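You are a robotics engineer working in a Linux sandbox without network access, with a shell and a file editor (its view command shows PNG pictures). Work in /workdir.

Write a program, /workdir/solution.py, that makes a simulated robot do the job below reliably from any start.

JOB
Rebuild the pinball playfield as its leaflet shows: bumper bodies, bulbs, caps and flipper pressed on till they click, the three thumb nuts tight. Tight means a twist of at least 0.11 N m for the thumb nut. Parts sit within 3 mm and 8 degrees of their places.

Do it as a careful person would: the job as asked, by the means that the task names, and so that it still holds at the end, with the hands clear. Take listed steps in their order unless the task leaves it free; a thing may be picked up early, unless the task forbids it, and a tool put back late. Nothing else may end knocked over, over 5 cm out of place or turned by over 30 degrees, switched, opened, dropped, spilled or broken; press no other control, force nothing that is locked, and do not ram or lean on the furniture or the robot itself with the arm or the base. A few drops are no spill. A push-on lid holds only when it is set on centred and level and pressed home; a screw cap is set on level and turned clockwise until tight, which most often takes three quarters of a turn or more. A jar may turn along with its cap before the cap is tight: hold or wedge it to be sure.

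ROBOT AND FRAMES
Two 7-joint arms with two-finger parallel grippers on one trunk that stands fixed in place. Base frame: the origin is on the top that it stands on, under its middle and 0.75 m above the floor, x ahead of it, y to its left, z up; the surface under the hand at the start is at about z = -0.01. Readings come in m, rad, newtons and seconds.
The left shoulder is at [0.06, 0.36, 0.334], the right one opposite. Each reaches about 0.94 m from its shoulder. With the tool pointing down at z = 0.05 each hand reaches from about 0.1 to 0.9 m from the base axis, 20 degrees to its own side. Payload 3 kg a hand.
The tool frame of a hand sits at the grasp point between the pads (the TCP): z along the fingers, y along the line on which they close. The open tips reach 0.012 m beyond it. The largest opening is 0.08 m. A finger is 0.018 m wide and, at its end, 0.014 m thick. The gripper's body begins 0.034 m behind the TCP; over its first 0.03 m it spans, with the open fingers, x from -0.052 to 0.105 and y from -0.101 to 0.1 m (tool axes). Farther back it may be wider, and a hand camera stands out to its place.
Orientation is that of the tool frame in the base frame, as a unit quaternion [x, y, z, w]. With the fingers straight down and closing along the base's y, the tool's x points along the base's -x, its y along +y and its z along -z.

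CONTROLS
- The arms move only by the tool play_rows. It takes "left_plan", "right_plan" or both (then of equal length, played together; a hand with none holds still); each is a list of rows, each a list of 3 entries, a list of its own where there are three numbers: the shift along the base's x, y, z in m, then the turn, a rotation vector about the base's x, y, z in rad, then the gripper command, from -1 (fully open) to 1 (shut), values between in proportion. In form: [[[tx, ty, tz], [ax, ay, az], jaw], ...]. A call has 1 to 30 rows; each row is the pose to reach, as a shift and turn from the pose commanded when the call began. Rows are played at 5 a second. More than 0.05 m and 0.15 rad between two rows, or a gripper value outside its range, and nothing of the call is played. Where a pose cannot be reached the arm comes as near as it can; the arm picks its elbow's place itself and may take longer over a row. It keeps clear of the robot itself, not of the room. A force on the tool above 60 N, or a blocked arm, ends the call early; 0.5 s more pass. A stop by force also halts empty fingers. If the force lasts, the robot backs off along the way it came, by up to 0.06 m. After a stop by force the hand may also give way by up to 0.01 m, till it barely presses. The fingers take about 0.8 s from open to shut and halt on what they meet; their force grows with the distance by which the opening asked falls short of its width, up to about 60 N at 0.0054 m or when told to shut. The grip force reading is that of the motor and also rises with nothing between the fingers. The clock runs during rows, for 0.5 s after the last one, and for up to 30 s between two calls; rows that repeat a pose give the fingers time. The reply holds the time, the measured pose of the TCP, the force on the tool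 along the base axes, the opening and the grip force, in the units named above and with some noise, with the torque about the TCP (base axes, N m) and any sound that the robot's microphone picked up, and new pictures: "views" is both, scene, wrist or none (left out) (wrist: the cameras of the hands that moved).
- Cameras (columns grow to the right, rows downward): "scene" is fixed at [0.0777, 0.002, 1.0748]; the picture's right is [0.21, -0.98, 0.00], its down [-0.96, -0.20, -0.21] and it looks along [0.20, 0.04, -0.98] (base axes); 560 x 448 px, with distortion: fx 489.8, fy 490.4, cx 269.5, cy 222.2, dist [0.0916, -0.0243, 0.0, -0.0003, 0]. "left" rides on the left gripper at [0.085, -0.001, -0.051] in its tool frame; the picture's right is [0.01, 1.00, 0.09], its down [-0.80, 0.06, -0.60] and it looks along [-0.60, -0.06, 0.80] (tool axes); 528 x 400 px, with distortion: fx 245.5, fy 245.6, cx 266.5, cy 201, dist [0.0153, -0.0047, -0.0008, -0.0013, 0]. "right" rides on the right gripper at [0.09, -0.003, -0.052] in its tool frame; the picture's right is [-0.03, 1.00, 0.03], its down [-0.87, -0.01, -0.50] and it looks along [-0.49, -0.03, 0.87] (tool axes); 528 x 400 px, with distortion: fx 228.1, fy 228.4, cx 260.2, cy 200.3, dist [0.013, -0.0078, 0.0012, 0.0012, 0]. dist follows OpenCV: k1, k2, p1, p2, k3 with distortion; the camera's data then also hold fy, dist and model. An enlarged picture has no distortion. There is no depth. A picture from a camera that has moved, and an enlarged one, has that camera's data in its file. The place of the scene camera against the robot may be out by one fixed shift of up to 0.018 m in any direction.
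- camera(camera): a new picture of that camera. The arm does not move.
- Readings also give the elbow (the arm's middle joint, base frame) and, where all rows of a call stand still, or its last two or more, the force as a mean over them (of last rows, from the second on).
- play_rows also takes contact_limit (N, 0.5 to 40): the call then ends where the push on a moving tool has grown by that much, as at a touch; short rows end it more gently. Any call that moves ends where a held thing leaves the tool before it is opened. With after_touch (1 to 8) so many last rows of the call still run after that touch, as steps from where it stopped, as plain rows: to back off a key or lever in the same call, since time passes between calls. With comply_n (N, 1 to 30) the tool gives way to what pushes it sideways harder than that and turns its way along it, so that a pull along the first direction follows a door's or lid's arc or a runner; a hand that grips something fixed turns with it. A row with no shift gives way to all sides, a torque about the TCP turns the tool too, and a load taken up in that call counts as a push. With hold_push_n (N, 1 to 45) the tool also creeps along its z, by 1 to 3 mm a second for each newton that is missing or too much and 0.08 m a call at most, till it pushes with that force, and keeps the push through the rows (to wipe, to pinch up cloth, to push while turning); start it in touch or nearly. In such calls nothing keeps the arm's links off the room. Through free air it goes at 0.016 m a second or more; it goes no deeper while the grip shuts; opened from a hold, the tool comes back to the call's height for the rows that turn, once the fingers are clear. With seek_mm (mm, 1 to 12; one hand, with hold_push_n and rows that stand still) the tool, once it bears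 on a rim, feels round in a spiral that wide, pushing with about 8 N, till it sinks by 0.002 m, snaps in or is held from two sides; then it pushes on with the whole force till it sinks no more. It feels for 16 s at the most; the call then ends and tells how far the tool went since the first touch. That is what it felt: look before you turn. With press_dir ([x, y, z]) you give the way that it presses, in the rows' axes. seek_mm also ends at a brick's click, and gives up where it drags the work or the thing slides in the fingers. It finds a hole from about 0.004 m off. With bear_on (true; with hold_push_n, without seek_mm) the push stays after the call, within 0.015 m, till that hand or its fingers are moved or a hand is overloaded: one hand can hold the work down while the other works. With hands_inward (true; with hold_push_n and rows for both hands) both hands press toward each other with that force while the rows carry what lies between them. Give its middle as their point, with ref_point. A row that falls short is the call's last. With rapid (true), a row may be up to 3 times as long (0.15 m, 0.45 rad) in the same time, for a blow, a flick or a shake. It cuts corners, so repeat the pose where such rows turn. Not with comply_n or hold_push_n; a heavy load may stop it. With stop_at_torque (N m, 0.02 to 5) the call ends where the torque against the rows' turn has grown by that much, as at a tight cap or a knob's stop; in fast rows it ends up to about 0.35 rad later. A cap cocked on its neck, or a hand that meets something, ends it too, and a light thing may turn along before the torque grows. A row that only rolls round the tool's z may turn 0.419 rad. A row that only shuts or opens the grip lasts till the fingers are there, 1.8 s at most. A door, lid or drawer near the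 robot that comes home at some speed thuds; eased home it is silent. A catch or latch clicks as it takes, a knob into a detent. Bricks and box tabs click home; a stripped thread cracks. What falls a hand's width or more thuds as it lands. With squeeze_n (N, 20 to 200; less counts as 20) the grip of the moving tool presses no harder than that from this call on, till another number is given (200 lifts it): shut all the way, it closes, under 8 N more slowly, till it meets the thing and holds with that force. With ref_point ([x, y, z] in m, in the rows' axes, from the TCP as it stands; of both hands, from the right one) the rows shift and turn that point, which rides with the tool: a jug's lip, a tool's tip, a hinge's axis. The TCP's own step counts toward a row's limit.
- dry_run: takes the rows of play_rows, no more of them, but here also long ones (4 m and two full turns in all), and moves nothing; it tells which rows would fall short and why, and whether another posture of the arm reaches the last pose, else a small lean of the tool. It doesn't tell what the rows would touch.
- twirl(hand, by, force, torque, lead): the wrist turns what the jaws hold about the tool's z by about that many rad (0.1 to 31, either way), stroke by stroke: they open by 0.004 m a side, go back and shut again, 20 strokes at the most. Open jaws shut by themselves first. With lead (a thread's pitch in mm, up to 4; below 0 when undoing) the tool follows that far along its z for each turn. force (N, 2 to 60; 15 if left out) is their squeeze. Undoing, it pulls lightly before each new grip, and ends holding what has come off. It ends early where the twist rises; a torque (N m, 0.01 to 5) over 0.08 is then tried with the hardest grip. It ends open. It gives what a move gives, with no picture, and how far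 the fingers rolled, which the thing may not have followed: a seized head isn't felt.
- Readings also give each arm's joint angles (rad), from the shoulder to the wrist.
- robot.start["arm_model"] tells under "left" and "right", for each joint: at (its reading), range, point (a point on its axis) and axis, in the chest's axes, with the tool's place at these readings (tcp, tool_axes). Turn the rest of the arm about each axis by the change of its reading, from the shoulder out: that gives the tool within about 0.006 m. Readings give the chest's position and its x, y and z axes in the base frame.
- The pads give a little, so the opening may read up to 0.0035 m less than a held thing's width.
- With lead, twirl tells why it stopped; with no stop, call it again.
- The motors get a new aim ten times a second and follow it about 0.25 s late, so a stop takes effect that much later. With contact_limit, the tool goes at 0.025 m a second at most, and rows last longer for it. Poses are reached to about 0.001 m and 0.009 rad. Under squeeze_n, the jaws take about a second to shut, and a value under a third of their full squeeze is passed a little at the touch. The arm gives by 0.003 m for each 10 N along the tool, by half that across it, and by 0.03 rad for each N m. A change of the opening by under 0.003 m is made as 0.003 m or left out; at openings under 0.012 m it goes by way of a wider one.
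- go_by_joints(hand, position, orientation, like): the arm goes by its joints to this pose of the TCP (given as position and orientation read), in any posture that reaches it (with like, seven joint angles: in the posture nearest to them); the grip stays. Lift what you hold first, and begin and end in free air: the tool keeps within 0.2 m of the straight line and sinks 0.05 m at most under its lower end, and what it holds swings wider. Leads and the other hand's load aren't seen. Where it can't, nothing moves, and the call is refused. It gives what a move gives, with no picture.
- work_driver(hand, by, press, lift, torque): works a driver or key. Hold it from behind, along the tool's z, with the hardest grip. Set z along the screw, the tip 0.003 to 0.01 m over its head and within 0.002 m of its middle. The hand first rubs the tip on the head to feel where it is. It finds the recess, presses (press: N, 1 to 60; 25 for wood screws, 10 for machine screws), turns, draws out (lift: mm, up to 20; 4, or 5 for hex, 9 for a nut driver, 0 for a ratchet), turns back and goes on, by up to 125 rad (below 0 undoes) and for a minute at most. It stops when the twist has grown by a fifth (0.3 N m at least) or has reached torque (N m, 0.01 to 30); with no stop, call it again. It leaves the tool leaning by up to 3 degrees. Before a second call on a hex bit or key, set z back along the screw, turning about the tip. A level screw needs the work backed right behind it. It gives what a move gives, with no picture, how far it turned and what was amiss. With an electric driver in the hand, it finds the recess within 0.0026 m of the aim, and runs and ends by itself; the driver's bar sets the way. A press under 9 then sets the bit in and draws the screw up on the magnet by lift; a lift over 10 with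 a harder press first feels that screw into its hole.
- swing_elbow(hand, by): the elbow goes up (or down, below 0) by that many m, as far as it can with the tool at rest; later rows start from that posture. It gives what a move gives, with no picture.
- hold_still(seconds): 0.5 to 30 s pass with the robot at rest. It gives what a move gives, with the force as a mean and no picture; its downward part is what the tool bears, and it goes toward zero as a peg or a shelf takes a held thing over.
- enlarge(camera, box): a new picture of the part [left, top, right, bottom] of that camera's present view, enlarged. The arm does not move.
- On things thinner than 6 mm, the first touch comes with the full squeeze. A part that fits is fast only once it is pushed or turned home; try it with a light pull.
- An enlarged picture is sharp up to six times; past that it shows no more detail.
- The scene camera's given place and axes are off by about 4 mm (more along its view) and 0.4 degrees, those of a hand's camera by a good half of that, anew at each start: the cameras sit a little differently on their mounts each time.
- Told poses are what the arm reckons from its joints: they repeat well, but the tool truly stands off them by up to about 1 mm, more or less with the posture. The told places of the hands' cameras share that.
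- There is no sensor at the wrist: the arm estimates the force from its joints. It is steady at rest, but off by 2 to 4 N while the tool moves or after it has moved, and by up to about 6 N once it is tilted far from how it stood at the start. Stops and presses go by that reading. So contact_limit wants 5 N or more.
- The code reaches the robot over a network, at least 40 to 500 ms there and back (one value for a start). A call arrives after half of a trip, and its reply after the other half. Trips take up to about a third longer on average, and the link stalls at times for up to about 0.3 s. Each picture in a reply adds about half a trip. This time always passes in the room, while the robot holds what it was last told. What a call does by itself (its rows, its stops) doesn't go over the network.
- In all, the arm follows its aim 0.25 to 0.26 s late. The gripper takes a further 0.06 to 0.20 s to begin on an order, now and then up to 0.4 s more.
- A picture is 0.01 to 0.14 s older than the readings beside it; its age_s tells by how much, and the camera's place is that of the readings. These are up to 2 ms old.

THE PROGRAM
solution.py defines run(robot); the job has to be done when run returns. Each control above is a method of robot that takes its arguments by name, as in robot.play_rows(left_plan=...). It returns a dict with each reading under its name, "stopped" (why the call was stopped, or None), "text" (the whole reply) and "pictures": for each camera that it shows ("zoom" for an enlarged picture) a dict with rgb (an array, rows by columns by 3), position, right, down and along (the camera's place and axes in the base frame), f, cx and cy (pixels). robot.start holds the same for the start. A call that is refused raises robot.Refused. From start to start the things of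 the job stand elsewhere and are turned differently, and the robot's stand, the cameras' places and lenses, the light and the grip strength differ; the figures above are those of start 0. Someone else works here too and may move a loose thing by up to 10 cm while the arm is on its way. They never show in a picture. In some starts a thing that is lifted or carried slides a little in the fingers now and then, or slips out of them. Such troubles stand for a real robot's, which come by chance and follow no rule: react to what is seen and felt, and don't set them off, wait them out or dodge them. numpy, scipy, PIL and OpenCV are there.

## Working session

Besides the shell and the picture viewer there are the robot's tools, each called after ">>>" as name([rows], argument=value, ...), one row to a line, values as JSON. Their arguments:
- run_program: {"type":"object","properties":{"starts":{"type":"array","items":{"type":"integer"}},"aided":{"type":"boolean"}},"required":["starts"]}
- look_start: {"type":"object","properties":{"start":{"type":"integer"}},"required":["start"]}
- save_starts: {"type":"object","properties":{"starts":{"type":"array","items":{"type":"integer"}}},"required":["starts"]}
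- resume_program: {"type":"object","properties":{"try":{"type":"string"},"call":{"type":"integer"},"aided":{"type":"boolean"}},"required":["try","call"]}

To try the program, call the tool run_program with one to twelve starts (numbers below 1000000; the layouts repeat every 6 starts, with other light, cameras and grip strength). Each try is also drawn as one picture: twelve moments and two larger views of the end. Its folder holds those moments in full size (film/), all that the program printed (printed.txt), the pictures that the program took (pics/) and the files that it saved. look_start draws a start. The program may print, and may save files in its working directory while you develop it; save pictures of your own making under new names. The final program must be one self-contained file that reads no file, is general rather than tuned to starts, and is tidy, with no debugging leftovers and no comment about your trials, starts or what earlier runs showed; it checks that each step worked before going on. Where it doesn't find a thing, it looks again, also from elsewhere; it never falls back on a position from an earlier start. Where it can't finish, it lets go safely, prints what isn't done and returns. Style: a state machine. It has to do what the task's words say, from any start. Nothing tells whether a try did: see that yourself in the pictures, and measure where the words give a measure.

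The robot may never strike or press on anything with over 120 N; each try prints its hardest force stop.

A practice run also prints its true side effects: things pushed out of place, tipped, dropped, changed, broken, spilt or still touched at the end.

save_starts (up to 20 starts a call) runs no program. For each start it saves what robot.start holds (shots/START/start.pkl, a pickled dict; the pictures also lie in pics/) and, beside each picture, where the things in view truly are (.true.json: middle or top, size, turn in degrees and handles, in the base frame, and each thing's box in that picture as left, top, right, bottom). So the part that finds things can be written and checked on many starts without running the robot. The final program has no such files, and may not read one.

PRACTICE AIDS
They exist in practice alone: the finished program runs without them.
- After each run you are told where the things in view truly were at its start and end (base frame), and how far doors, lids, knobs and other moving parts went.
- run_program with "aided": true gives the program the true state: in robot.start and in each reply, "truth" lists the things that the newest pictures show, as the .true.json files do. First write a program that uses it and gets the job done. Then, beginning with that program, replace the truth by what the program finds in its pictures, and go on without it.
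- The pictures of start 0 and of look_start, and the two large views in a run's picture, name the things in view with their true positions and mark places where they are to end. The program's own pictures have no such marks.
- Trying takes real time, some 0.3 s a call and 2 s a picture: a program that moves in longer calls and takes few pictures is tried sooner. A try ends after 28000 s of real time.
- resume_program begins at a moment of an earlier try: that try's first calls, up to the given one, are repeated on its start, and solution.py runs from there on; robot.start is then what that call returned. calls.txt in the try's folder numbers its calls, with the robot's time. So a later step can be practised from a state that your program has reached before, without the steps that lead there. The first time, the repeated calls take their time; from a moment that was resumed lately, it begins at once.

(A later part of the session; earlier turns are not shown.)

```bash
cd /workdir && cat src/c_vision.py src/d_arm.py
```

```text
# ---------------------------------------------------------------------------
# Vision: shapes are fitted to the edges in the pictures
# ---------------------------------------------------------------------------

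def gradient_tensor(rgb, blur):
    """Per pixel gx*gx, 2*gx*gy and gy*gy over the colours, in units of the grain."""
    image = cv2.GaussianBlur(rgb.astype(np.float32), (0, 0), blur)
    gx, gy = (cv2.Scharr(image, -1, *order) / 32 for order in ((1, 0), (0, 1)))
    tensor = np.dstack([(gx * gx).sum(2), 2 * (gx * gy).sum(2), (gy * gy).sum(2)])
    return tensor / np.clip(9 * np.percentile(tensor[..., 0] + tensor[..., 2], 30), 2.0, 30.0)


class View:
    """A picture without distortion, and the pose of its camera."""

    def __init__(self, picture, camera):
        self.picture, self.camera, self.eye = picture, camera, camera[:3, 3]
        self.rgb, self.f = picture["rgb"], picture["f"]
        self.middle = np.array([picture["cx"], picture["cy"]])
        self.size = np.array(self.rgb.shape[1::-1])
        self.tensor = gradient_tensor(self.rgb, 0.9)

    def project(self, points):
        local = apply(inv(self.camera), points)
        return self.middle + self.f * local[..., :2] / np.maximum(local[..., 2:], 1.0)

    def shows(self, pixels, border=3):
        return ((pixels > border) & (pixels < self.size - 1 - border)).all(-1)

    def pixels_per_mm(self, point):
        return self.f / max(apply(inv(self.camera), point)[2], 30.0)

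    def on_level(self, pixels, z):
        """Where the rays through the pixels meet the height z."""
        flat = (np.asarray(pixels) - self.middle) / self.f
        rays = flat @ self.camera[:3, :2].T + self.camera[:3, 2]
        return self.eye + rays * (z - self.eye[2]) / np.minimum(rays[..., 2:], -0.05)

    def outline(self, shape, frame, blockers=()):
        """A shape's visible edge points, their pixels and the edges' normals in the picture."""
        i = shape.visible(frame, self.eye, blockers)
        points = apply(frame, shape.points[i])
        pixels = self.project(points)
        along = self.project(points + shape.tangents[i] @ frame[:3, :3].T) - pixels
        keep = self.shows(pixels) & (norm(along, axis=1) > 0.25 * self.f / norm(points - self.eye, axis=1))
        return points[keep], pixels[keep], unit(along[keep, ::-1] * (1, -1))

    def nearest_edges(self, pixels, normals, reach):
        """How far along each normal the likeliest edge lies (NaN where there is none)."""
        steps = np.arange(-reach - 0.5, reach + 0.75, 0.5)
        at = (pixels[:, None] + steps[:, None] * normals[:, None]).astype(np.float32)
        tensor = cv2.remap(self.tensor, at, None, cv2.INTER_CUBIC)
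        x, y = normals.T
        across = (tensor * np.stack([x * x, x * y, y * y], 1)[:, None]).sum(2)
        g = np.sqrt(np.maximum(across, 0))
        aligned = (across > 0.8 * (tensor[..., 0] + tensor[..., 2])) & (g > 1)
        peak = aligned[:, 1:-1] & (g[:, 1:-1] >= g[:, :-2]) & (g[:, 1:-1] > g[:, 2:])
        score = peak * g[:, 1:-1] ** 0.4 * np.exp(-1.5 * (steps[1:-1] / reach) ** 2)
        best, rows = score.argmax(1) + 1, np.arange(len(pixels))
        a, b, c = g[rows, best - 1], g[rows, best], g[rows, best + 1]
        offsets = steps[best] + 0.25 * (a - c) / np.minimum(a - 2 * b + c, -1e-6)
        return np.where(peak.any(1), offsets, np.nan)


@dataclass
class Fit:
    pose: np.ndarray
    support: float      # the share of the shape's visible edges that the pictures bear out


def fit_shape(shape, views, start, spread, reach=1.5, blockers=(), prior=None):
    """Refine a pose. Spread: how far (3 x mm, 3 x degrees) it is likely to lie from the prior."""
    prior = start if prior is None else prior
    stiffness = 1 / np.r_[spread[:3], np.radians(spread[3:])] ** 2
    frame, support = start, 0.0
    for share in (1, 1, 0.7, 0.5, 0.35, 0.25, 0.2):
        centre = apply(frame, shape.centre)
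        slopes, gaps, widths = [], [], []
        for view in views:
            points, pixels, normals = view.outline(shape, frame, blockers)
            if len(points) < 8:
                continue
            zoom = view.pixels_per_mm(points.mean(0))
            window, noise = max(2.5, share * reach * zoom), np.hypot(0.4, 0.07 * zoom)
            local = apply(inv(view.camera), points)
            slope = np.c_[normals, -(normals * local[:, :2]).sum(1) / local[:, 2]] * view.f / local[:, 2:]
            slope = slope @ view.camera[:3, :3].T
            slopes.append(np.c_[slope, np.cross(points - centre, slope)] / noise)
            gaps.append(view.nearest_edges(pixels, normals, window) / noise)
            widths.append(np.full(len(points), max(1.0, window / 4 / noise)))
        if not gaps:
            return Fit(frame, 0.0)
        found = np.isfinite(np.concatenate(gaps))
        slopes, gaps, widths = (np.concatenate(x)[found] for x in (slopes, gaps, widths))
        pull = np.r_[apply(prior, shape.centre) - centre, turn_between(frame, prior)]
        step = np.zeros(6)
        for soft in (3, 2, 1, 1, 1):
            weights = 40 * len(views) / len(found) / (1 + ((gaps - slopes @ step) / widths / soft) ** 2)
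            step = np.linalg.solve((slopes.T * weights) @ slopes + np.diag(stiffness),
                                   slopes.T @ (weights * gaps) + stiffness * pull)
        frame = twist(step, centre) @ frame
        support = (abs(gaps - slopes @ step) < 2.5).sum() / len(found)
    return Fit(frame, support)


def search_shape(shape, view, guesses, reach, blockers=(), keep=4):
    """Slide each guessed pose over the picture, by up to reach mm; return those that match best."""
    zoom = view.pixels_per_mm(apply(guesses[0], shape.centre))
    shrink = min(1.0, 28 / (shape.radius * zoom))
    small = cv2.resize(view.rgb, None, fx=shrink, fy=shrink, interpolation=cv2.INTER_AREA)
    tensor = gradient_tensor(small, 0.6)
    energy = tensor[..., 0] + tensor[..., 2] + 1e-6
    span = int(reach * zoom * shrink) + 1
    maps = []
    for a in np.arange(12) * np.pi / 12:
        across = tensor @ np.float32([np.cos(a) ** 2, np.cos(a) * np.sin(a), np.sin(a) ** 2])
        match = ((across / energy) ** 4 - 0.27) * energy / (energy + 3)
        maps.append(np.pad(cv2.GaussianBlur(match, (0, 0), 0.6), span + 1))
    windows = np.lib.stride_tricks.sliding_window_view(np.array(maps), (2 * span + 1,) * 2, (1, 2))
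    ranked = []
    for guess in guesses:
        _, pixels, normals = view.outline(shape, guess, blockers)
        if len(pixels) < 20:
            continue
        cols, rows = np.round((pixels + 0.5) * shrink + 0.5).astype(int).T
        bins = np.round(np.arctan2(normals[:, 1], normals[:, 0]) * 12 / np.pi).astype(int) % 12
        score = windows[bins, rows, cols].sum(0) / (len(pixels) + 40)
        centre = apply(guess, shape.centre)
        for _ in range(1 if len(guesses) > keep else keep):
            _, best, _, where = cv2.minMaxLoc(score)
            cv2.circle(score, where, 3, -1.0, -1)
            moved = view.on_level(view.project(centre) + (np.array(where) - span) / shrink, centre[2])
            ranked.append((best, pose(*(moved - centre)) @ guess))
    return [frame for _, frame in sorted(ranked, key=lambda r: -r[0])[:keep]]


# middle hue, hue tolerance, least saturation
HUES = {"yellow": (52, 22, 0.35), "red": (355, 24, 0.55), "blue": (218, 25, 0.45), "purple": (275, 30, 0.3),
        "green": (140, 40, 0.35), "orange": (20, 18, 0.45), "brass": (40, 25, 0.5)}


def colour_mask(rgb, colour):
    hue, saturation, value = cv2.split(cv2.cvtColor(rgb.astype(np.float32) / 255, cv2.COLOR_RGB2HSV))
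    if colour in HUES:
        middle, tolerance, least = HUES[colour]
        return (abs(wrap(hue - middle)) < tolerance) & (saturation > least) & (value > 0.08)
    return (saturation < 0.3) & (value > (0.6 if colour == "white" else 0.1))


def colour_share(view, shape, frame, colour):
    """How much of a shape's silhouette has this colour."""
    inside = np.zeros(view.rgb.shape[:2], np.uint8)
    cv2.fillConvexPoly(inside, cv2.convexHull(view.project(apply(frame, shape.corners)).astype(np.int32)), 1)
    return (colour_mask(view.rgb, colour) & (inside > 0)).sum() / max(inside.sum(), 1)


def colour_blobs(view, colour, radius):
    """The pixels at which this colour stands out from the table in a patch of about this radius."""
    rgb = cv2.GaussianBlur(view.rgb, (0, 0), 1.0)
    table = cv2.resize(cv2.medianBlur(np.ascontiguousarray(rgb[::4, ::4]), 41), tuple(view.size))
    mask = colour_mask(rgb, colour) & (norm(rgb.astype(np.float32) - table, axis=2) > 28)
    mask = mask.astype(np.float32)
    score = cv2.GaussianBlur(mask, (0, 0), 0.6 * radius) - cv2.GaussianBlur(mask, (0, 0), 1.8 * radius)
    blobs = []
    while len(blobs) < 40:
        _, best, _, where = cv2.minMaxLoc(score)
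        if best < 0.08:
            break
        blobs.append(where)
        cv2.circle(score, where, int(1.7 * radius), 0.0, -1)
    return blobs


# ---------------------------------------------------------------------------
# An arm with its gripper and camera
# ---------------------------------------------------------------------------

DOWN = pose(pitch=180)
TIP = 12                # from the TCP to the finger tips
FINGER = Shape([[rect(17.6, 14.5, z, 0, 7.25) for z in (-4, 11.5)],
                [rect(26, 10, -40, 0, 32.5), rect(17.6, 6.5, -4, 0, 11.25)]])


class Trouble(Exception):
    """A step did not work."""


class Slipped(Trouble):
    """The part is no longer between the fingers."""


def box_points(x, y, z, spacing):
    axes = [np.linspace(*span, int(np.ceil((span[1] - span[0]) / spacing)) + 1) for span in (x, y, z)]
    grid = np.stack(np.meshgrid(*axes, indexing="ij"), -1)
    shell = np.ones(grid.shape[:3], bool)
    shell[1:-1, 1:-1, :-1] = False
    return grid[shell]


def camera_pose(picture):
    out = pose(*(1000 * np.asarray(picture["position"])))
    axes = np.array([picture["right"], picture["down"], picture["along"]]).T
    out[:3, :3] = Rotation.from_matrix(axes).as_matrix()
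    return out


def line(start, goal, stride=45.0):
    """The poses of a straight move, close enough together to be played as rows."""
    six = np.r_[goal[:3, 3] - start[:3, 3], turn_between(start, goal)]
    n = int(max(norm(six[:3]) / stride, norm(six[3:]) / 0.13)) + 1
    return [twist(six * (i + 1) / n, start[:3, 3]) @ start for i in range(n)]


class Arm:
    def __init__(self, robot, name):
        self.robot, self.name = robot, name
        self.side = 1 if name == "left" else -1
        start = robot.start
        joint = np.asarray(start["arm_model"][name]["point"][0])
        self.shoulder = 1000 * (start["chest position"] + joint @ np.asarray(start["chest axes"]))
        self.clicks = 0
        self._read(start)
        self.jaw = 1 - self.width / 40
        self.lens = start["pictures"].get(name) or robot.camera(camera=name)["pictures"][name]
        self.mount = inv(self.tool) @ camera_pose(self.lens)
        self.correction = np.eye(4)
        x, y, z = self.mount[:3, 3]
        self.finger_points = np.vstack([box_points((-9, 9), (0, 14.5), (-4, TIP), 3),
                                        box_points((-11, 11), (8, 23), (-17, -10), 4),
                                        box_points((-13, 13), (15, 34), (-34, -23), 4)])
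        self.body_points = np.vstack([box_points((-22, 22), (-101, 101), (-48, -34), 5),
                                      box_points((-32, 32), (-103, 103), (-105, -48), 7),
                                      box_points((-52, -30), (-25, 25), (-85, -42), 5),
                                      box_points((x - 18, x + 21), (y - 18, y + 18), (z - 30, z + 10), 5),
                                      box_points((30, x - 18), (-10, 10), (-95, -58), 7),
                                      box_points((-50, 50), (-50, 50), (-260, -105), 14)])

    # Readings and calls

    def _read(self, reply):
        self.reply = reply
        self.tool = pose(*(1000 * np.asarray(reply[f"{self.name}_position"])))
        self.tool[:3, :3] = Rotation.from_quat(reply[f"{self.name}_orientation"]).as_matrix()
        self.force = np.asarray(reply[f"{self.name}_force"])
        self.width = 1000 * reply[f"{self.name}_grip_width"]
        self.joints = np.asarray(reply[f"{self.name}_joint angles"])
        self.stopped = reply["stopped"]
        self.clicks += any(sound in str(reply.get("heard")) for sound in ("snap", "click"))

    def call(self, control, **arguments):
        try:
            self._read(getattr(self.robot, control)(**arguments))
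        except self.robot.Refused as refusal:
            raise Trouble(f"{control} was refused: {refusal}") from refusal

    def _rows(self, start, path):
        rows, last = [], np.zeros(3)
        for frame in path:
            turn = turn_between(start, frame)
            last = min((turn, turn - 2 * np.pi * unit(turn)), key=lambda way: norm(way - last))
            rows.append([((frame[:3, 3] - start[:3, 3]) / 1000).tolist(), last.tolist(), float(self.jaw)])
        return {f"{self.name}_plan": rows}

    def play(self, path, **options):
        """Follow the poses; tells whether the hand got to the end without a stop."""
        start = self.tool
        for i in range(0, len(path), 30):
            self.call("play_rows", **self._rows(start, path[i:i + 30]), **options)
            if self.stopped:
                return False
            start = path[min(i + 29, len(path) - 1)]
        return True

    def move(self, goal, stride=45.0, **options):
        return self.play(line(self.tool, goal, stride), **options)

    def rise(self, height, stride=45.0):
        return self.move(pose(z=height) @ self.tool, stride)

    def stay(self, rows, **options):
        return self.play([self.tool] * rows, **options)

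    def set_opening(self, width):
        """The fingers go to this opening during the next rows."""
        self.jaw = float(np.clip(1 - width / 40, -1, 1))

    def can_follow(self, path):
        try:
            return "every row is in reach" in self.robot.dry_run(**self._rows(self.tool, path))["text"]
        except self.robot.Refused:
            return False

    # Camera

    def look(self, point, half):
        """An enlarged view that shows half mm to each side of a point."""
        local = apply(inv(self.tool @ self.mount), point)
        size, f = np.array(self.lens["rgb"].shape[1::-1]), self.lens["f"] / max(local[2], 20.0)
        reach = size * np.clip(f * half / size[1], 1 / 12, 1 / 2)
        middle = np.clip((self.lens["cx"], self.lens["cy"]) + f * local[:2], reach, size - reach)
        box = [int(round(edge)) for edge in (*(middle - reach), *(middle + reach))]
        picture = self.robot.enlarge(camera=self.name, box=box)["pictures"]["zoom"]
        return View(picture, camera_pose(picture) @ self.correction)

    def aimed(self, point, distance, roll, tilt):
        """The tool pose that has a point in the clear part of the picture; roll is from mid-range."""
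        sight = self.mount[:3, :3] @ unit(np.array([0.0, -0.3, 1.0]))
        tool = pose(*point)
        for _ in range(3):
            turned = pose(*point, yaw=self.easy_yaw(tool) + self.side * roll) @ DOWN @ pose(pitch=tilt)
            tool = turned @ pose(*(-distance * sight - self.mount[:3, 3]))
        return tool

    def fingers(self):
        return [(FINGER, self.tool @ pose(yaw=yaw) @ pose(y=self.width / 2)) for yaw in (0, 180)]

    # Reach

    def bearing(self, tool):
        x, y = tool[:2, 3] - self.shoulder[:2]
        return np.degrees(np.arctan2(y, x))

    def easy_yaw(self, tool):
        """The yaw that leaves the last joint in the middle of its range at this place."""
        return self.bearing(tool) - 45 * self.side

    def to_polar(self, tool):
        """Distance and bearing from the shoulder, height, roll from mid-range, and the tool's lean."""
        lean = unit(np.cross((0, 0, -1), tool[:3, 2])) * np.arccos(np.clip(-tool[2, 2], -1, 1))
        upright = twist(np.r_[0, 0, 0, -lean]) @ tool @ DOWN
        return np.r_[norm(tool[:2, 3] - self.shoulder[:2]), self.bearing(tool), tool[2, 3],
                     wrap(yaw_of(upright) - self.easy_yaw(tool)), lean]

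    def from_polar(self, polar):
        distance, bearing, z, roll = polar[:4]
        place = pose(*apply(pose(*self.shoulder[:2], yaw=bearing), (distance, 0, z)))
        return place @ twist(np.r_[0, 0, 0, polar[4:]]) @ pose(yaw=self.easy_yaw(place) + roll) @ DOWN

    def arc(self, start, goal, n):
        """Poses that swing round the shoulder and keep the last joint within its range."""
        return [self.from_polar(p) for p in np.linspace(self.to_polar(start), self.to_polar(goal), n + 1)[1:]]

    def strain(self, tool):
        """A cost that grows toward the limits of the arm's reach and is infinite beyond them."""
        axis = tool[:3, 2]
        out = np.r_[tool[:2, 3] - 207 * axis[:2] - self.shoulder[:2], 0]
        wrist = tool[:3, 3] - 207 * axis - 88 * unit(out - axis * (out @ axis))
        span, roll = norm(wrist - self.shoulder), abs(self.to_polar(tool)[3])
        if not 222 < span < 705 or roll > 155:
            return np.inf
        return max(0, 280 - span) / 15 + max(0, span - 630) / 20 + max(0, roll - 125) / 12 + roll / 400
```

```bash
cd /workdir && cat src/e_scene.py src/f_plan.py src/z_debug.py; cat /tmp/h_survey.py; cat tools/build.py
```

```text
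# ---------------------------------------------------------------------------
# What is known of the table
# ---------------------------------------------------------------------------

@dataclass(eq=False)
class Thing:
    name: str
    shape: Shape
    pose: np.ndarray
    colour: str = ""
    loose: bool = False

    @property
    def centre(self):
        return apply(self.pose, self.shape.centre)


class Terrain:
    """Height maps of the things, each grown sideways by a margin: the hand has to stay above them."""

    MARGINS = {1: 8.0, 3: 3.0, 6: 1.0, 12: 0.0}     # margin: what it costs to have no more than that
    CORNER, CELLS = np.array([-100, -750]), (1500, 1100)

    def __init__(self, table, things, arms):
        heights = np.full(self.CELLS, table, np.float32)
        faces = np.vstack([apply(thing.pose, thing.shape.triangles) for thing in things])
        faces = faces[np.cross(faces[:, 1] - faces[:, 0], faces[:, 2] - faces[:, 0])[:, 2] > 0.01]
        tops, corners = faces[..., 2].max(1), np.round(faces[..., :2] - self.CORNER).astype(np.int32)
        for i in np.argsort(tops):
            cv2.fillConvexPoly(heights, corners[i], float(tops[i]))
        for centre, radius in [((0, 0), 55)] + [(arm.shoulder[:2], 75) for arm in arms]:
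            cv2.circle(heights, tuple(int(c) for c in centre - self.CORNER), radius, 400.0, -1)
        self.maps, last = {}, 0
        for margin in self.MARGINS:
            disc = cv2.getStructuringElement(cv2.MORPH_ELLIPSE, (2 * (margin - last) + 1,) * 2)
            heights = self.maps[margin] = cv2.dilate(heights, disc)
            last = margin

    def depth(self, points, margin):
        """How far the deepest of the points lies under the terrain."""
        cols, rows = np.round(points[:, :2] - self.CORNER).astype(int).T
        ground = self.maps[margin][rows.clip(0, self.CELLS[0] - 1), cols.clip(0, self.CELLS[1] - 1)]
        return (ground - points[:, 2]).max()

    def hand_depth(self, arm, tool, opening, margin):
        finger = arm.finger_points + (0, opening / 2, 0)
        return max(self.depth(apply(tool, np.r_[finger, finger * (1, -1, 1)]), margin),
                   self.depth(apply(tool, arm.body_points), margin) + 1 + margin / 2)

    def tightness(self, arm, tool, opening):
        """A cost that grows as the hand has less room and is infinite where it has none."""
        for margin in sorted(self.MARGINS, reverse=True):
            if self.hand_depth(arm, tool, opening, margin) <= 0:
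                return self.MARGINS[margin]
        return np.inf


class Scene:
    def __init__(self, board, scale, arms):
        self.scale, self.arms = scale, arms
        self.board = Thing("playfield", Shape(*playfield(), scale), board)
        self.table = board[2, 3] - BOARD_HEIGHT * scale
        self.cruise = board[2, 3] + 71 * scale + 20         # over the finished bumpers
        self.shapes = {name: Shape(kind.solids, kind.marks, scale) for name, kind in KINDS.items()}
        self.things = [self.board]
        self._terrain = None, None

    def on_board(self, at, board=None):
        """The pose of a nominal place in the playfield's frame."""
        return (self.board.pose if board is None else board) @ pose(*(self.scale * np.array(at, float)))

    def named(self, name):
        return [thing for thing in self.things if thing.name == name]

    def spares(self, step):
        return [thing for thing in self.named(step.name) if thing.loose and thing.colour == step.colour]

    def missing(self):
        """The (name, colour) of each sort of part of which too few are known."""
        wanted = [(step.name, step.colour) for step in LEAFLET_STEPS]
        known = [(thing.name, thing.colour) for thing in self.things]
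        return [sort for sort in dict.fromkeys(wanted) if known.count(sort) < wanted.count(sort)]

    def blockers(self, but=None):
        return [(thing.shape, thing.pose) for thing in self.things if thing is not but]

    def terrain(self, but=None):
        things = [thing for thing in self.things if thing is not but]
        key = b"".join(thing.pose.tobytes() for thing in things)
        if key != self._terrain[0]:
            self._terrain = key, Terrain(self.table, things, self.arms)
        return self._terrain[1]

    def above(self, tool, load=None):
        """The tool pose raised till the hand and its load (points in its frame) can travel."""
        lowest = apply(tool, [(0, 0, TIP)] if load is None else np.r_[load, [(0, 0, TIP)]])[:, 2].min()
        return pose(z=max(0.0, self.cruise - lowest)) @ tool

    def route(self, arm, goal, part=None, load=None):
        """Straight up, then round the shoulder and over whatever is tall, to a goal in free air."""
        start, terrain = self.above(arm.tool, load), self.terrain(part)
        change = abs(arm.to_polar(goal) - arm.to_polar(start))
        knots = [start] + arm.arc(start, goal, int(max(len(line(start, goal)), change[3] / 7, change[1] / 4.5)) + 1)
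        lifts = np.array([max(0.0, terrain.hand_depth(arm, knot, 80, 12) + 5) for knot in knots])
        apart = abs(np.subtract.outer(np.arange(len(knots)), np.arange(len(knots))))
        lifts = (lifts.clip(0, 200) - 25 * (apart - 1).clip(0)).max(1)
        knots = [arm.tool] + [pose(z=lift) @ knot for lift, knot in zip(lifts, knots)] + [goal]
        return [frame for a, b in zip(knots, knots[1:]) for frame in line(a, b, 48.0)]


# ---------------------------------------------------------------------------
# Choosing a part, a hand and a grip
# ---------------------------------------------------------------------------

@dataclass
class Plan:
    cost: float
    arm: Arm
    part: Thing
    hold: np.ndarray            # the tool's pose in the part's frame
    width: float
    opening: float
    goal: np.ndarray = None     # the pose that the part is brought to
    mounts: bool = True         # False: it is only set down, for a better grip

    @property
    def load(self):
        return apply(inv(self.hold), self.part.shape.corners)


class Planner:
    def __init__(self, scene, step, active):
        self.scene, self.step, self.kind, self.active = scene, step, KINDS[step.name], active
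        self._costs = {}

    def pose_cost(self, arm, tool, opening, part):
        key = arm.name, id(part), round(opening), (tool.round(2) + 0.0).tobytes()
        if key not in self._costs:
            cost = arm.strain(tool)
            self._costs[key] = cost + self.scene.terrain(part).tightness(arm, tool, opening) if cost < np.inf else cost
        return self._costs[key]

    def holds(self, pitches):
        """Each way to hold the part: the tool's pose in its frame, the width, and a cost."""
        for rank, grip in enumerate(self.kind.grips):
            x, y, z = self.scene.scale * np.array(grip.at)
            for across, half, pitch in itertools.product(grip.across, (-90, 90), pitches):
                pad = 8 * np.cos(np.radians(pitch)) + 9 * abs(np.sin(np.radians(pitch)))
                hold = pose(x, y, z + pad, across + half) @ DOWN @ pose(pitch=pitch) @ pose(z=8 - TIP)
                off_axis = abs(wrap(across, 180)) / 90 if self.kind.period == 180 else 0
                yield hold, self.scene.scale * grip.width, abs(pitch) / 5 + 2 * rank + off_axis

    def picks(self, part, frame, pitches):
        for arm, (hold, width, cost) in itertools.product(self.scene.arms, list(self.holds(pitches))):
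            tool = frame @ hold
            room, opening = min((self.pose_cost(arm, tool, opening, part) + extra, opening)
                                for opening, extra in ((min(width + 13, 80), 0), (width + 6, 1.5)))
            if room < np.inf:
                eye = apply(pose(z=25) @ tool, arm.mount[:3, 3])
                unseen = hidden(apply(frame, part.shape.corners[::5]), eye, self.scene.blockers(part)[:3]).mean()
                swing = abs(arm.to_polar(tool)[3] - arm.to_polar(arm.tool)[3]) / 300 + 0.5 * (arm is not self.active)
                yield Plan(cost + room + 3 * unseen + swing, arm, part, hold, width, opening)

    def with_goal(self, plan, frame, goal, mounts):
        arm, tool = plan.arm, goal @ plan.hold
        cost = plan.cost + self.pose_cost(arm, tool, plan.width + 6, plan.part)
        if cost < np.inf:
            cost += abs(arm.to_polar(tool)[3] - arm.to_polar(frame @ plan.hold)[3]) / 200
        return Plan(cost, arm, plan.part, plan.hold, plan.width, plan.opening, goal, mounts)

    def mountings(self, part, frame):
        seat = self.scene.on_board(self.step.seat)
        goals = [seat @ pose(yaw=yaw) for yaw in range(0, 360, self.kind.period)]
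        picks = sorted(self.picks(part, frame, (0,)), key=lambda plan: plan.cost)
        plans = []
        for pick in picks:
            options = [self.with_goal(pick, frame, goal, True) for goal in goals]
            for plan in options:
                outward = unit(seat[:3, 3] - self.scene.board.pose[:3, 3]) @ -(plan.goal @ plan.hold)[:3, 0]
                plan.cost += 0.5 * max(0.0, outward) * (self.step.seat[:2] in STUDS)
            plans += sorted(options, key=lambda plan: plan.cost)[:2]
        return [plan for plan in plans if plan.cost < np.inf]

    def free_poses(self, part):
        """Clear places on the table from which the part can be mounted."""
        scene, terrain = self.scene, self.scene.terrain(part)
        ground = np.vstack([circle(r, scene.table + 1) for r in np.arange(4, part.shape.radius + 22, 6)])
        spots = []
        for x, y in itertools.product(range(-330, 331, 30), range(-270, 151, 30)):
            spot = scene.on_board((x, y, -BOARD_HEIGHT))
            spans = sorted(norm(spot[:2, 3] - arm.shoulder[:2]) for arm in scene.arms)
            if spot[0, 3] > 170 and terrain.depth(ground + (*spot[:2, 3], 0), 12) < 0:
                spots.append((max(0, 360 - spans[0]) + max(0, spans[1] - 650) + 0.1 * np.hypot(x, y), spot))
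        chosen = []
        for _, spot in sorted(spots, key=lambda s: s[0]):
            if len(chosen) < 3 and all(norm(spot[:3, 3] - other[:3, 3]) > 100 for other in chosen):
                chosen.append(spot)
        for spot in chosen:
            for yaw in (0,) if self.kind.period == ROUND else range(0, self.kind.period, 30):
                frame = spot @ pose(yaw=yaw) @ pose(*-part.shape.centre[:2])
                cost = min((plan.cost for plan in self.mountings(part, frame)), default=np.inf)
                for turn in range(0, 360, max(self.kind.period, 45)) if cost < np.inf else ():
                    yield frame @ pose(yaw=turn), cost

    def set_downs(self, part):
        goals = list(self.free_poses(part))
        for pick in self.picks(part, part.pose, (0, -20, 20, -40)) if goals else ():
            options = [self.with_goal(pick, part.pose, goal, False) for goal, _ in goals]
            for plan, (_, later) in zip(options, goals):
                plan.cost += later / 2
            best = min(options, key=lambda plan: plan.cost)
            if best.cost < np.inf:
                yield best

    def plans(self):
        """The plans worth a dry run, best first."""
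        parts = self.scene.spares(self.step)
        direct = sorted((p for part in parts for p in self.mountings(part, part.pose)), key=lambda p: p.cost)
        yield from self.varied([plan for plan in direct if plan.cost < 12])
        yield from self.varied(sorted((p for part in parts for p in self.set_downs(part)), key=lambda p: p.cost))
        yield from self.varied([plan for plan in direct if plan.cost >= 12])

    @staticmethod
    def varied(plans):
        """Skip plans that differ little from one that was tried before."""
        tried = []
        for plan in plans:
            ends = plan.part.pose @ plan.hold, plan.goal @ plan.hold
            if not any(plan.arm is arm and plan.part is part
                       and all(norm(turn_between(a, b)) < 0.3 for a, b in zip(ends, others))
                       for arm, part, others in tried):
                tried.append((plan.arm, plan.part, ends))
                yield plan

    def in_reach(self, plan):
        arm, above = plan.arm, self.scene.above
        pick, place = plan.part.pose @ plan.hold, plan.goal @ plan.hold
        lifted = above(pick, plan.load)
        return arm.can_follow([above(arm.tool)] + arm.arc(above(arm.tool), above(pick), 6) + [pick, lifted]
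                              + arm.arc(lifted, above(place, plan.load), 6) + [place])




# ======================= development wrapper (not in the final file) =======================
import pickle, time, traceback, base64, zlib
np.set_printoptions(precision=2, suppress=True, linewidth=200)
_LOG, _FITS, _STATE = [], [], dict(n=0, t=0.0, state="", step="")
_print = print
def _log(*a): _LOG.append(" ".join(str(x) for x in a))
def print(*a): _print(f"[{_STATE['n']}]", *a); _log("!!", *a)
def _six(T): return np.r_[T[:3, 3], Rotation.from_matrix(T[:3, :3]).as_euler("ZYX", degrees=True)]
class _Robot:
    def __init__(s, r): s.r, s.start, s.Refused = r, r.start, r.Refused
    def __getattr__(s, name):
        def f(**k):
            _STATE["n"] += 1
            try: r = getattr(s.r, name)(**k)
            except s.Refused as e:
                _log(f" {_STATE['n']} {name} REFUSED {e}"); raise
            r.pop("truth", None)
            if name == "enlarge":
                r["pictures"]["zoom"]["n"] = _STATE["n"]; _log(f" {_STATE['n']} enlarge")
            elif name == "dry_run":
                _log(f" {_STATE['n']} dry", r["text"][:200].replace("\n", " "))
            elif "left_position" in r:
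                h = k.get("hand") or ("left" if "left_plan" in k else "right"); rows = k.get(h + "_plan")
                _STATE["t"] = r["t"]
                _log(f" {_STATE['n']} t{r['t']} {name[:5]} {h[0]}", (len(rows), (np.array(rows[-1][0]) * 1000).round(1).tolist()) if rows else "",
                     {a: b for a, b in k.items() if not a.endswith("_plan") and a not in ("hand", "position", "orientation", "like")} or "",
                     "P", (np.array(r[h + "_position"]) * 1000).round(1).tolist(), "F", r[h + "_force"], "w", round(r[h + "_grip_width"] * 1000, 1),
                     {a: str(b)[:230] for a, b in r.items() if b and not a.startswith(("left_", "right_", "chest")) and a not in ("text", "t", "pictures", "stopped")} or "",
                     ("STOP " + r["stopped"].replace("the force on the tool changed by as much as was asked; the commanded pose now lies on the row's line, as far along as the tool got", "contact")[:260]) if r["stopped"] else "")
            return r
        return f
_fit_shape = fit_shape
_NAMES = {}
def fit_shape(shape, views, start, spread, reach=1.5, blockers=(), prior=None):
    f = _fit_shape(shape, views, start, spread, reach, blockers, prior)
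    job = _STATE["job"]
    def nm(sh):
        if sh is FINGER: return "finger"
        for k, v in (job.scene.shapes.items() if job.scene else ()):
            if v is sh: return k
        return {1: "leaflet", 6: "tray"}.get(len(sh.solids), "playfield")
    rec = dict(name=nm(shape), state=_STATE["state"], step=_STATE["step"], views=[(v.picture["n"], v.camera) for v in views], start=start, prior=prior, pose=f.pose,
               support=f.support, spread=spread, reach=reach, blockers=[(nm(s), T) for s, T in blockers], radius=shape.radius, scale=job.scene.scale if job.scene else 1, tool=job.arm.tool)
    last = _FITS[-1] if _FITS else None
    if last and last["name"] == rec["name"] and [n for n, _ in last["views"]] == [n for n, _ in rec["views"]] and _LOG[-1].startswith("    fit"):
        if rec["support"] <= last["support"]: return f
        _FITS.pop(); _LOG.pop()
    _FITS.append(rec)
    ref = start if prior is None else prior
    _log(f"    fit#{len(_FITS) - 1} {rec['name']} {f.support:.2f}", _six(f.pose), "d", np.r_[apply(f.pose, shape.centre) - apply(ref, shape.centre), np.degrees(turn_between(ref, f.pose))])
    return f
_SNAPS = {}
def _snap(job):
    sc = job.scene
    return dict(corr=[a.correction for a in job.arms], mount=[a.mount for a in job.arms], jaw=[a.jaw for a in job.arms], arm=job.arm.name, scale=sc.scale, board=sc.board.pose,
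                things=[(t.name, t.pose, t.colour, t.loose) for t in sc.things[1:]], left=len(job.steps), start=_STATE["start"])
def _wrap_state(name):
    g = getattr(Job, name)
    def w(self):
        _STATE["state"] = name; _STATE["step"] = str(self.step) if self.steps else ""
        if name == "choose": _SNAPS[_STATE["n"]] = _snap(self)
        _log(f"== {name} {_STATE['step']} (after call {_STATE['n']})"); t = time.process_time()
        out = g(self)
        if name == "calibrate": _log("   scale", self.scene.scale, _six(self.scene.board.pose), *[_six(a.correction) for a in self.arms])
        if name == "survey": _log("   missing", self.scene.missing())
        if name == "choose" and self.plan: _log("   plan", round(self.plan.cost, 1), self.plan.arm.name, "mounts" if self.plan.mounts else "SETDOWN", _six(self.plan.part.pose @ self.plan.hold @ DOWN), _six(self.plan.goal @ self.plan.hold @ DOWN), "cpu %.1f" % (time.process_time() - t))
        if name in ("align", "insert", "press", "start_thread") and self.in_hand is not None: _log("   off", _six(inv(self.goal) @ self.arm.tool @ self.in_hand))
        if name == "verify" and _FITS: _log("   seated", _six(inv(self.goal) @ _FITS[-1]["pose"]))
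        return out
    w.__name__ = name
    setattr(Job, name, w)
import inspect as _i, re as _re
for _n in _STATES: _wrap_state(_n)
def run(robot):
    r = _Robot(robot)
    try:
        if _RESUME:
            s = pickle.loads(zlib.decompress(base64.b64decode(_RESUME)))
            st = dict(s["start"]); st.update({k: v for k, v in robot.start.items() if k != "pictures"})
            st["pictures"] = {h: dict(p, rgb=np.zeros((400, 528, 3), np.uint8)) for h, p in s["start"]["pictures"].items()}
            if "left_position" not in robot.start: st.update({k: v for k, v in r.hold_still(seconds=0.5).items() if k != "pictures"})
            r.start = st
        _STATE["start"] = {k: v for k, v in r.start.items() if k not in ("pictures", "truth", "text")}
        _STATE["start"]["pictures"] = {h: {k: v for k, v in p.items() if k != "rgb"} for h, p in r.start["pictures"].items()}
        job = _STATE["job"] = Job(r)
        if _RESUME:
            for a, c, m, j in zip(job.arms, s["corr"], s["mount"], s["jaw"]): a.correction, a.mount, a.jaw = c, m, j
            job.arm = getattr(job, s["arm"]); sc = job.scene = Scene(s["board"], s["scale"], job.arms)
            sh = dict(sc.shapes, leaflet=Shape(LEAFLET, (), sc.scale), tray=Shape(TRAY, (), sc.scale))
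            sc.things += [Thing(n, sh[n], T, c, l) for n, T, c, l in s["things"]]
            job.steps = job.steps[len(job.steps) - s["left"]:]
            job.find_playfield = lambda: job.choose
        _HOOK(job)
        job.run()
    except BaseException:
        print(traceback.format_exc()[-1500:])
    finally:
        open("log.txt", "w").write("\n".join(_LOG)); pickle.dump(dict(fits=_FITS, snaps=_SNAPS), open("dbg.pkl", "wb"))
        _print("calls", _STATE["n"], "t", _STATE["t"], "cpu", round(time.process_time()))
def _HOOK(job):
    def stop():
        job.use(job.right); lf=job.scene.named('leaflet')[0]
        job.travel(job.arm.aimed(lf.centre,400,90,-35)); job.arm.look(lf.centre+(0,100,0),100); job.arm.look(lf.centre+(0,-100,0),100); job.arm.look(lf.centre,170)
        return None
    job.choose=stop
#!/usr/bin/env python3
"""build.py [final] [hook=file] [resume=run:call]"""
import sys,glob,re,pickle,zlib,base64
a=dict(x.split('=') if '=' in x else (x,1) for x in sys.argv[1:])
src=''.join(open(f).read() for f in sorted(glob.glob('/workdir/src/[0a-y]_*.py')))
if 'final' not in a:
    job=src[src.index('class Job'):]
    defs=set(re.findall(r'    def (\w+)\(self\):',job))-set(re.findall(r'@property\n    def (\w+)',job))
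    states=sorted(d for d in defs if re.search(r'self\.%s\b(?!\()'%d,job))
    res=''
    if 'resume' in a:
        run,n=a['resume'].split(':'); res=base64.b64encode(zlib.compress(pickle.dumps(pickle.load(open(glob.glob(f'/workdir/runs/{run}*/dbg.pkl')[0],'rb'))['snaps'][int(n)]))).decode()
    src+=f'\n_STATES={states}\n_RESUME="{res}"\n'+(open(a['hook']).read() if 'hook' in a else 'def _HOOK(job): pass\n')+open('/workdir/src/z_debug.py').read()
open('/workdir/solution.py','w').write(src); print(len(src.split('\n')),'lines')
```

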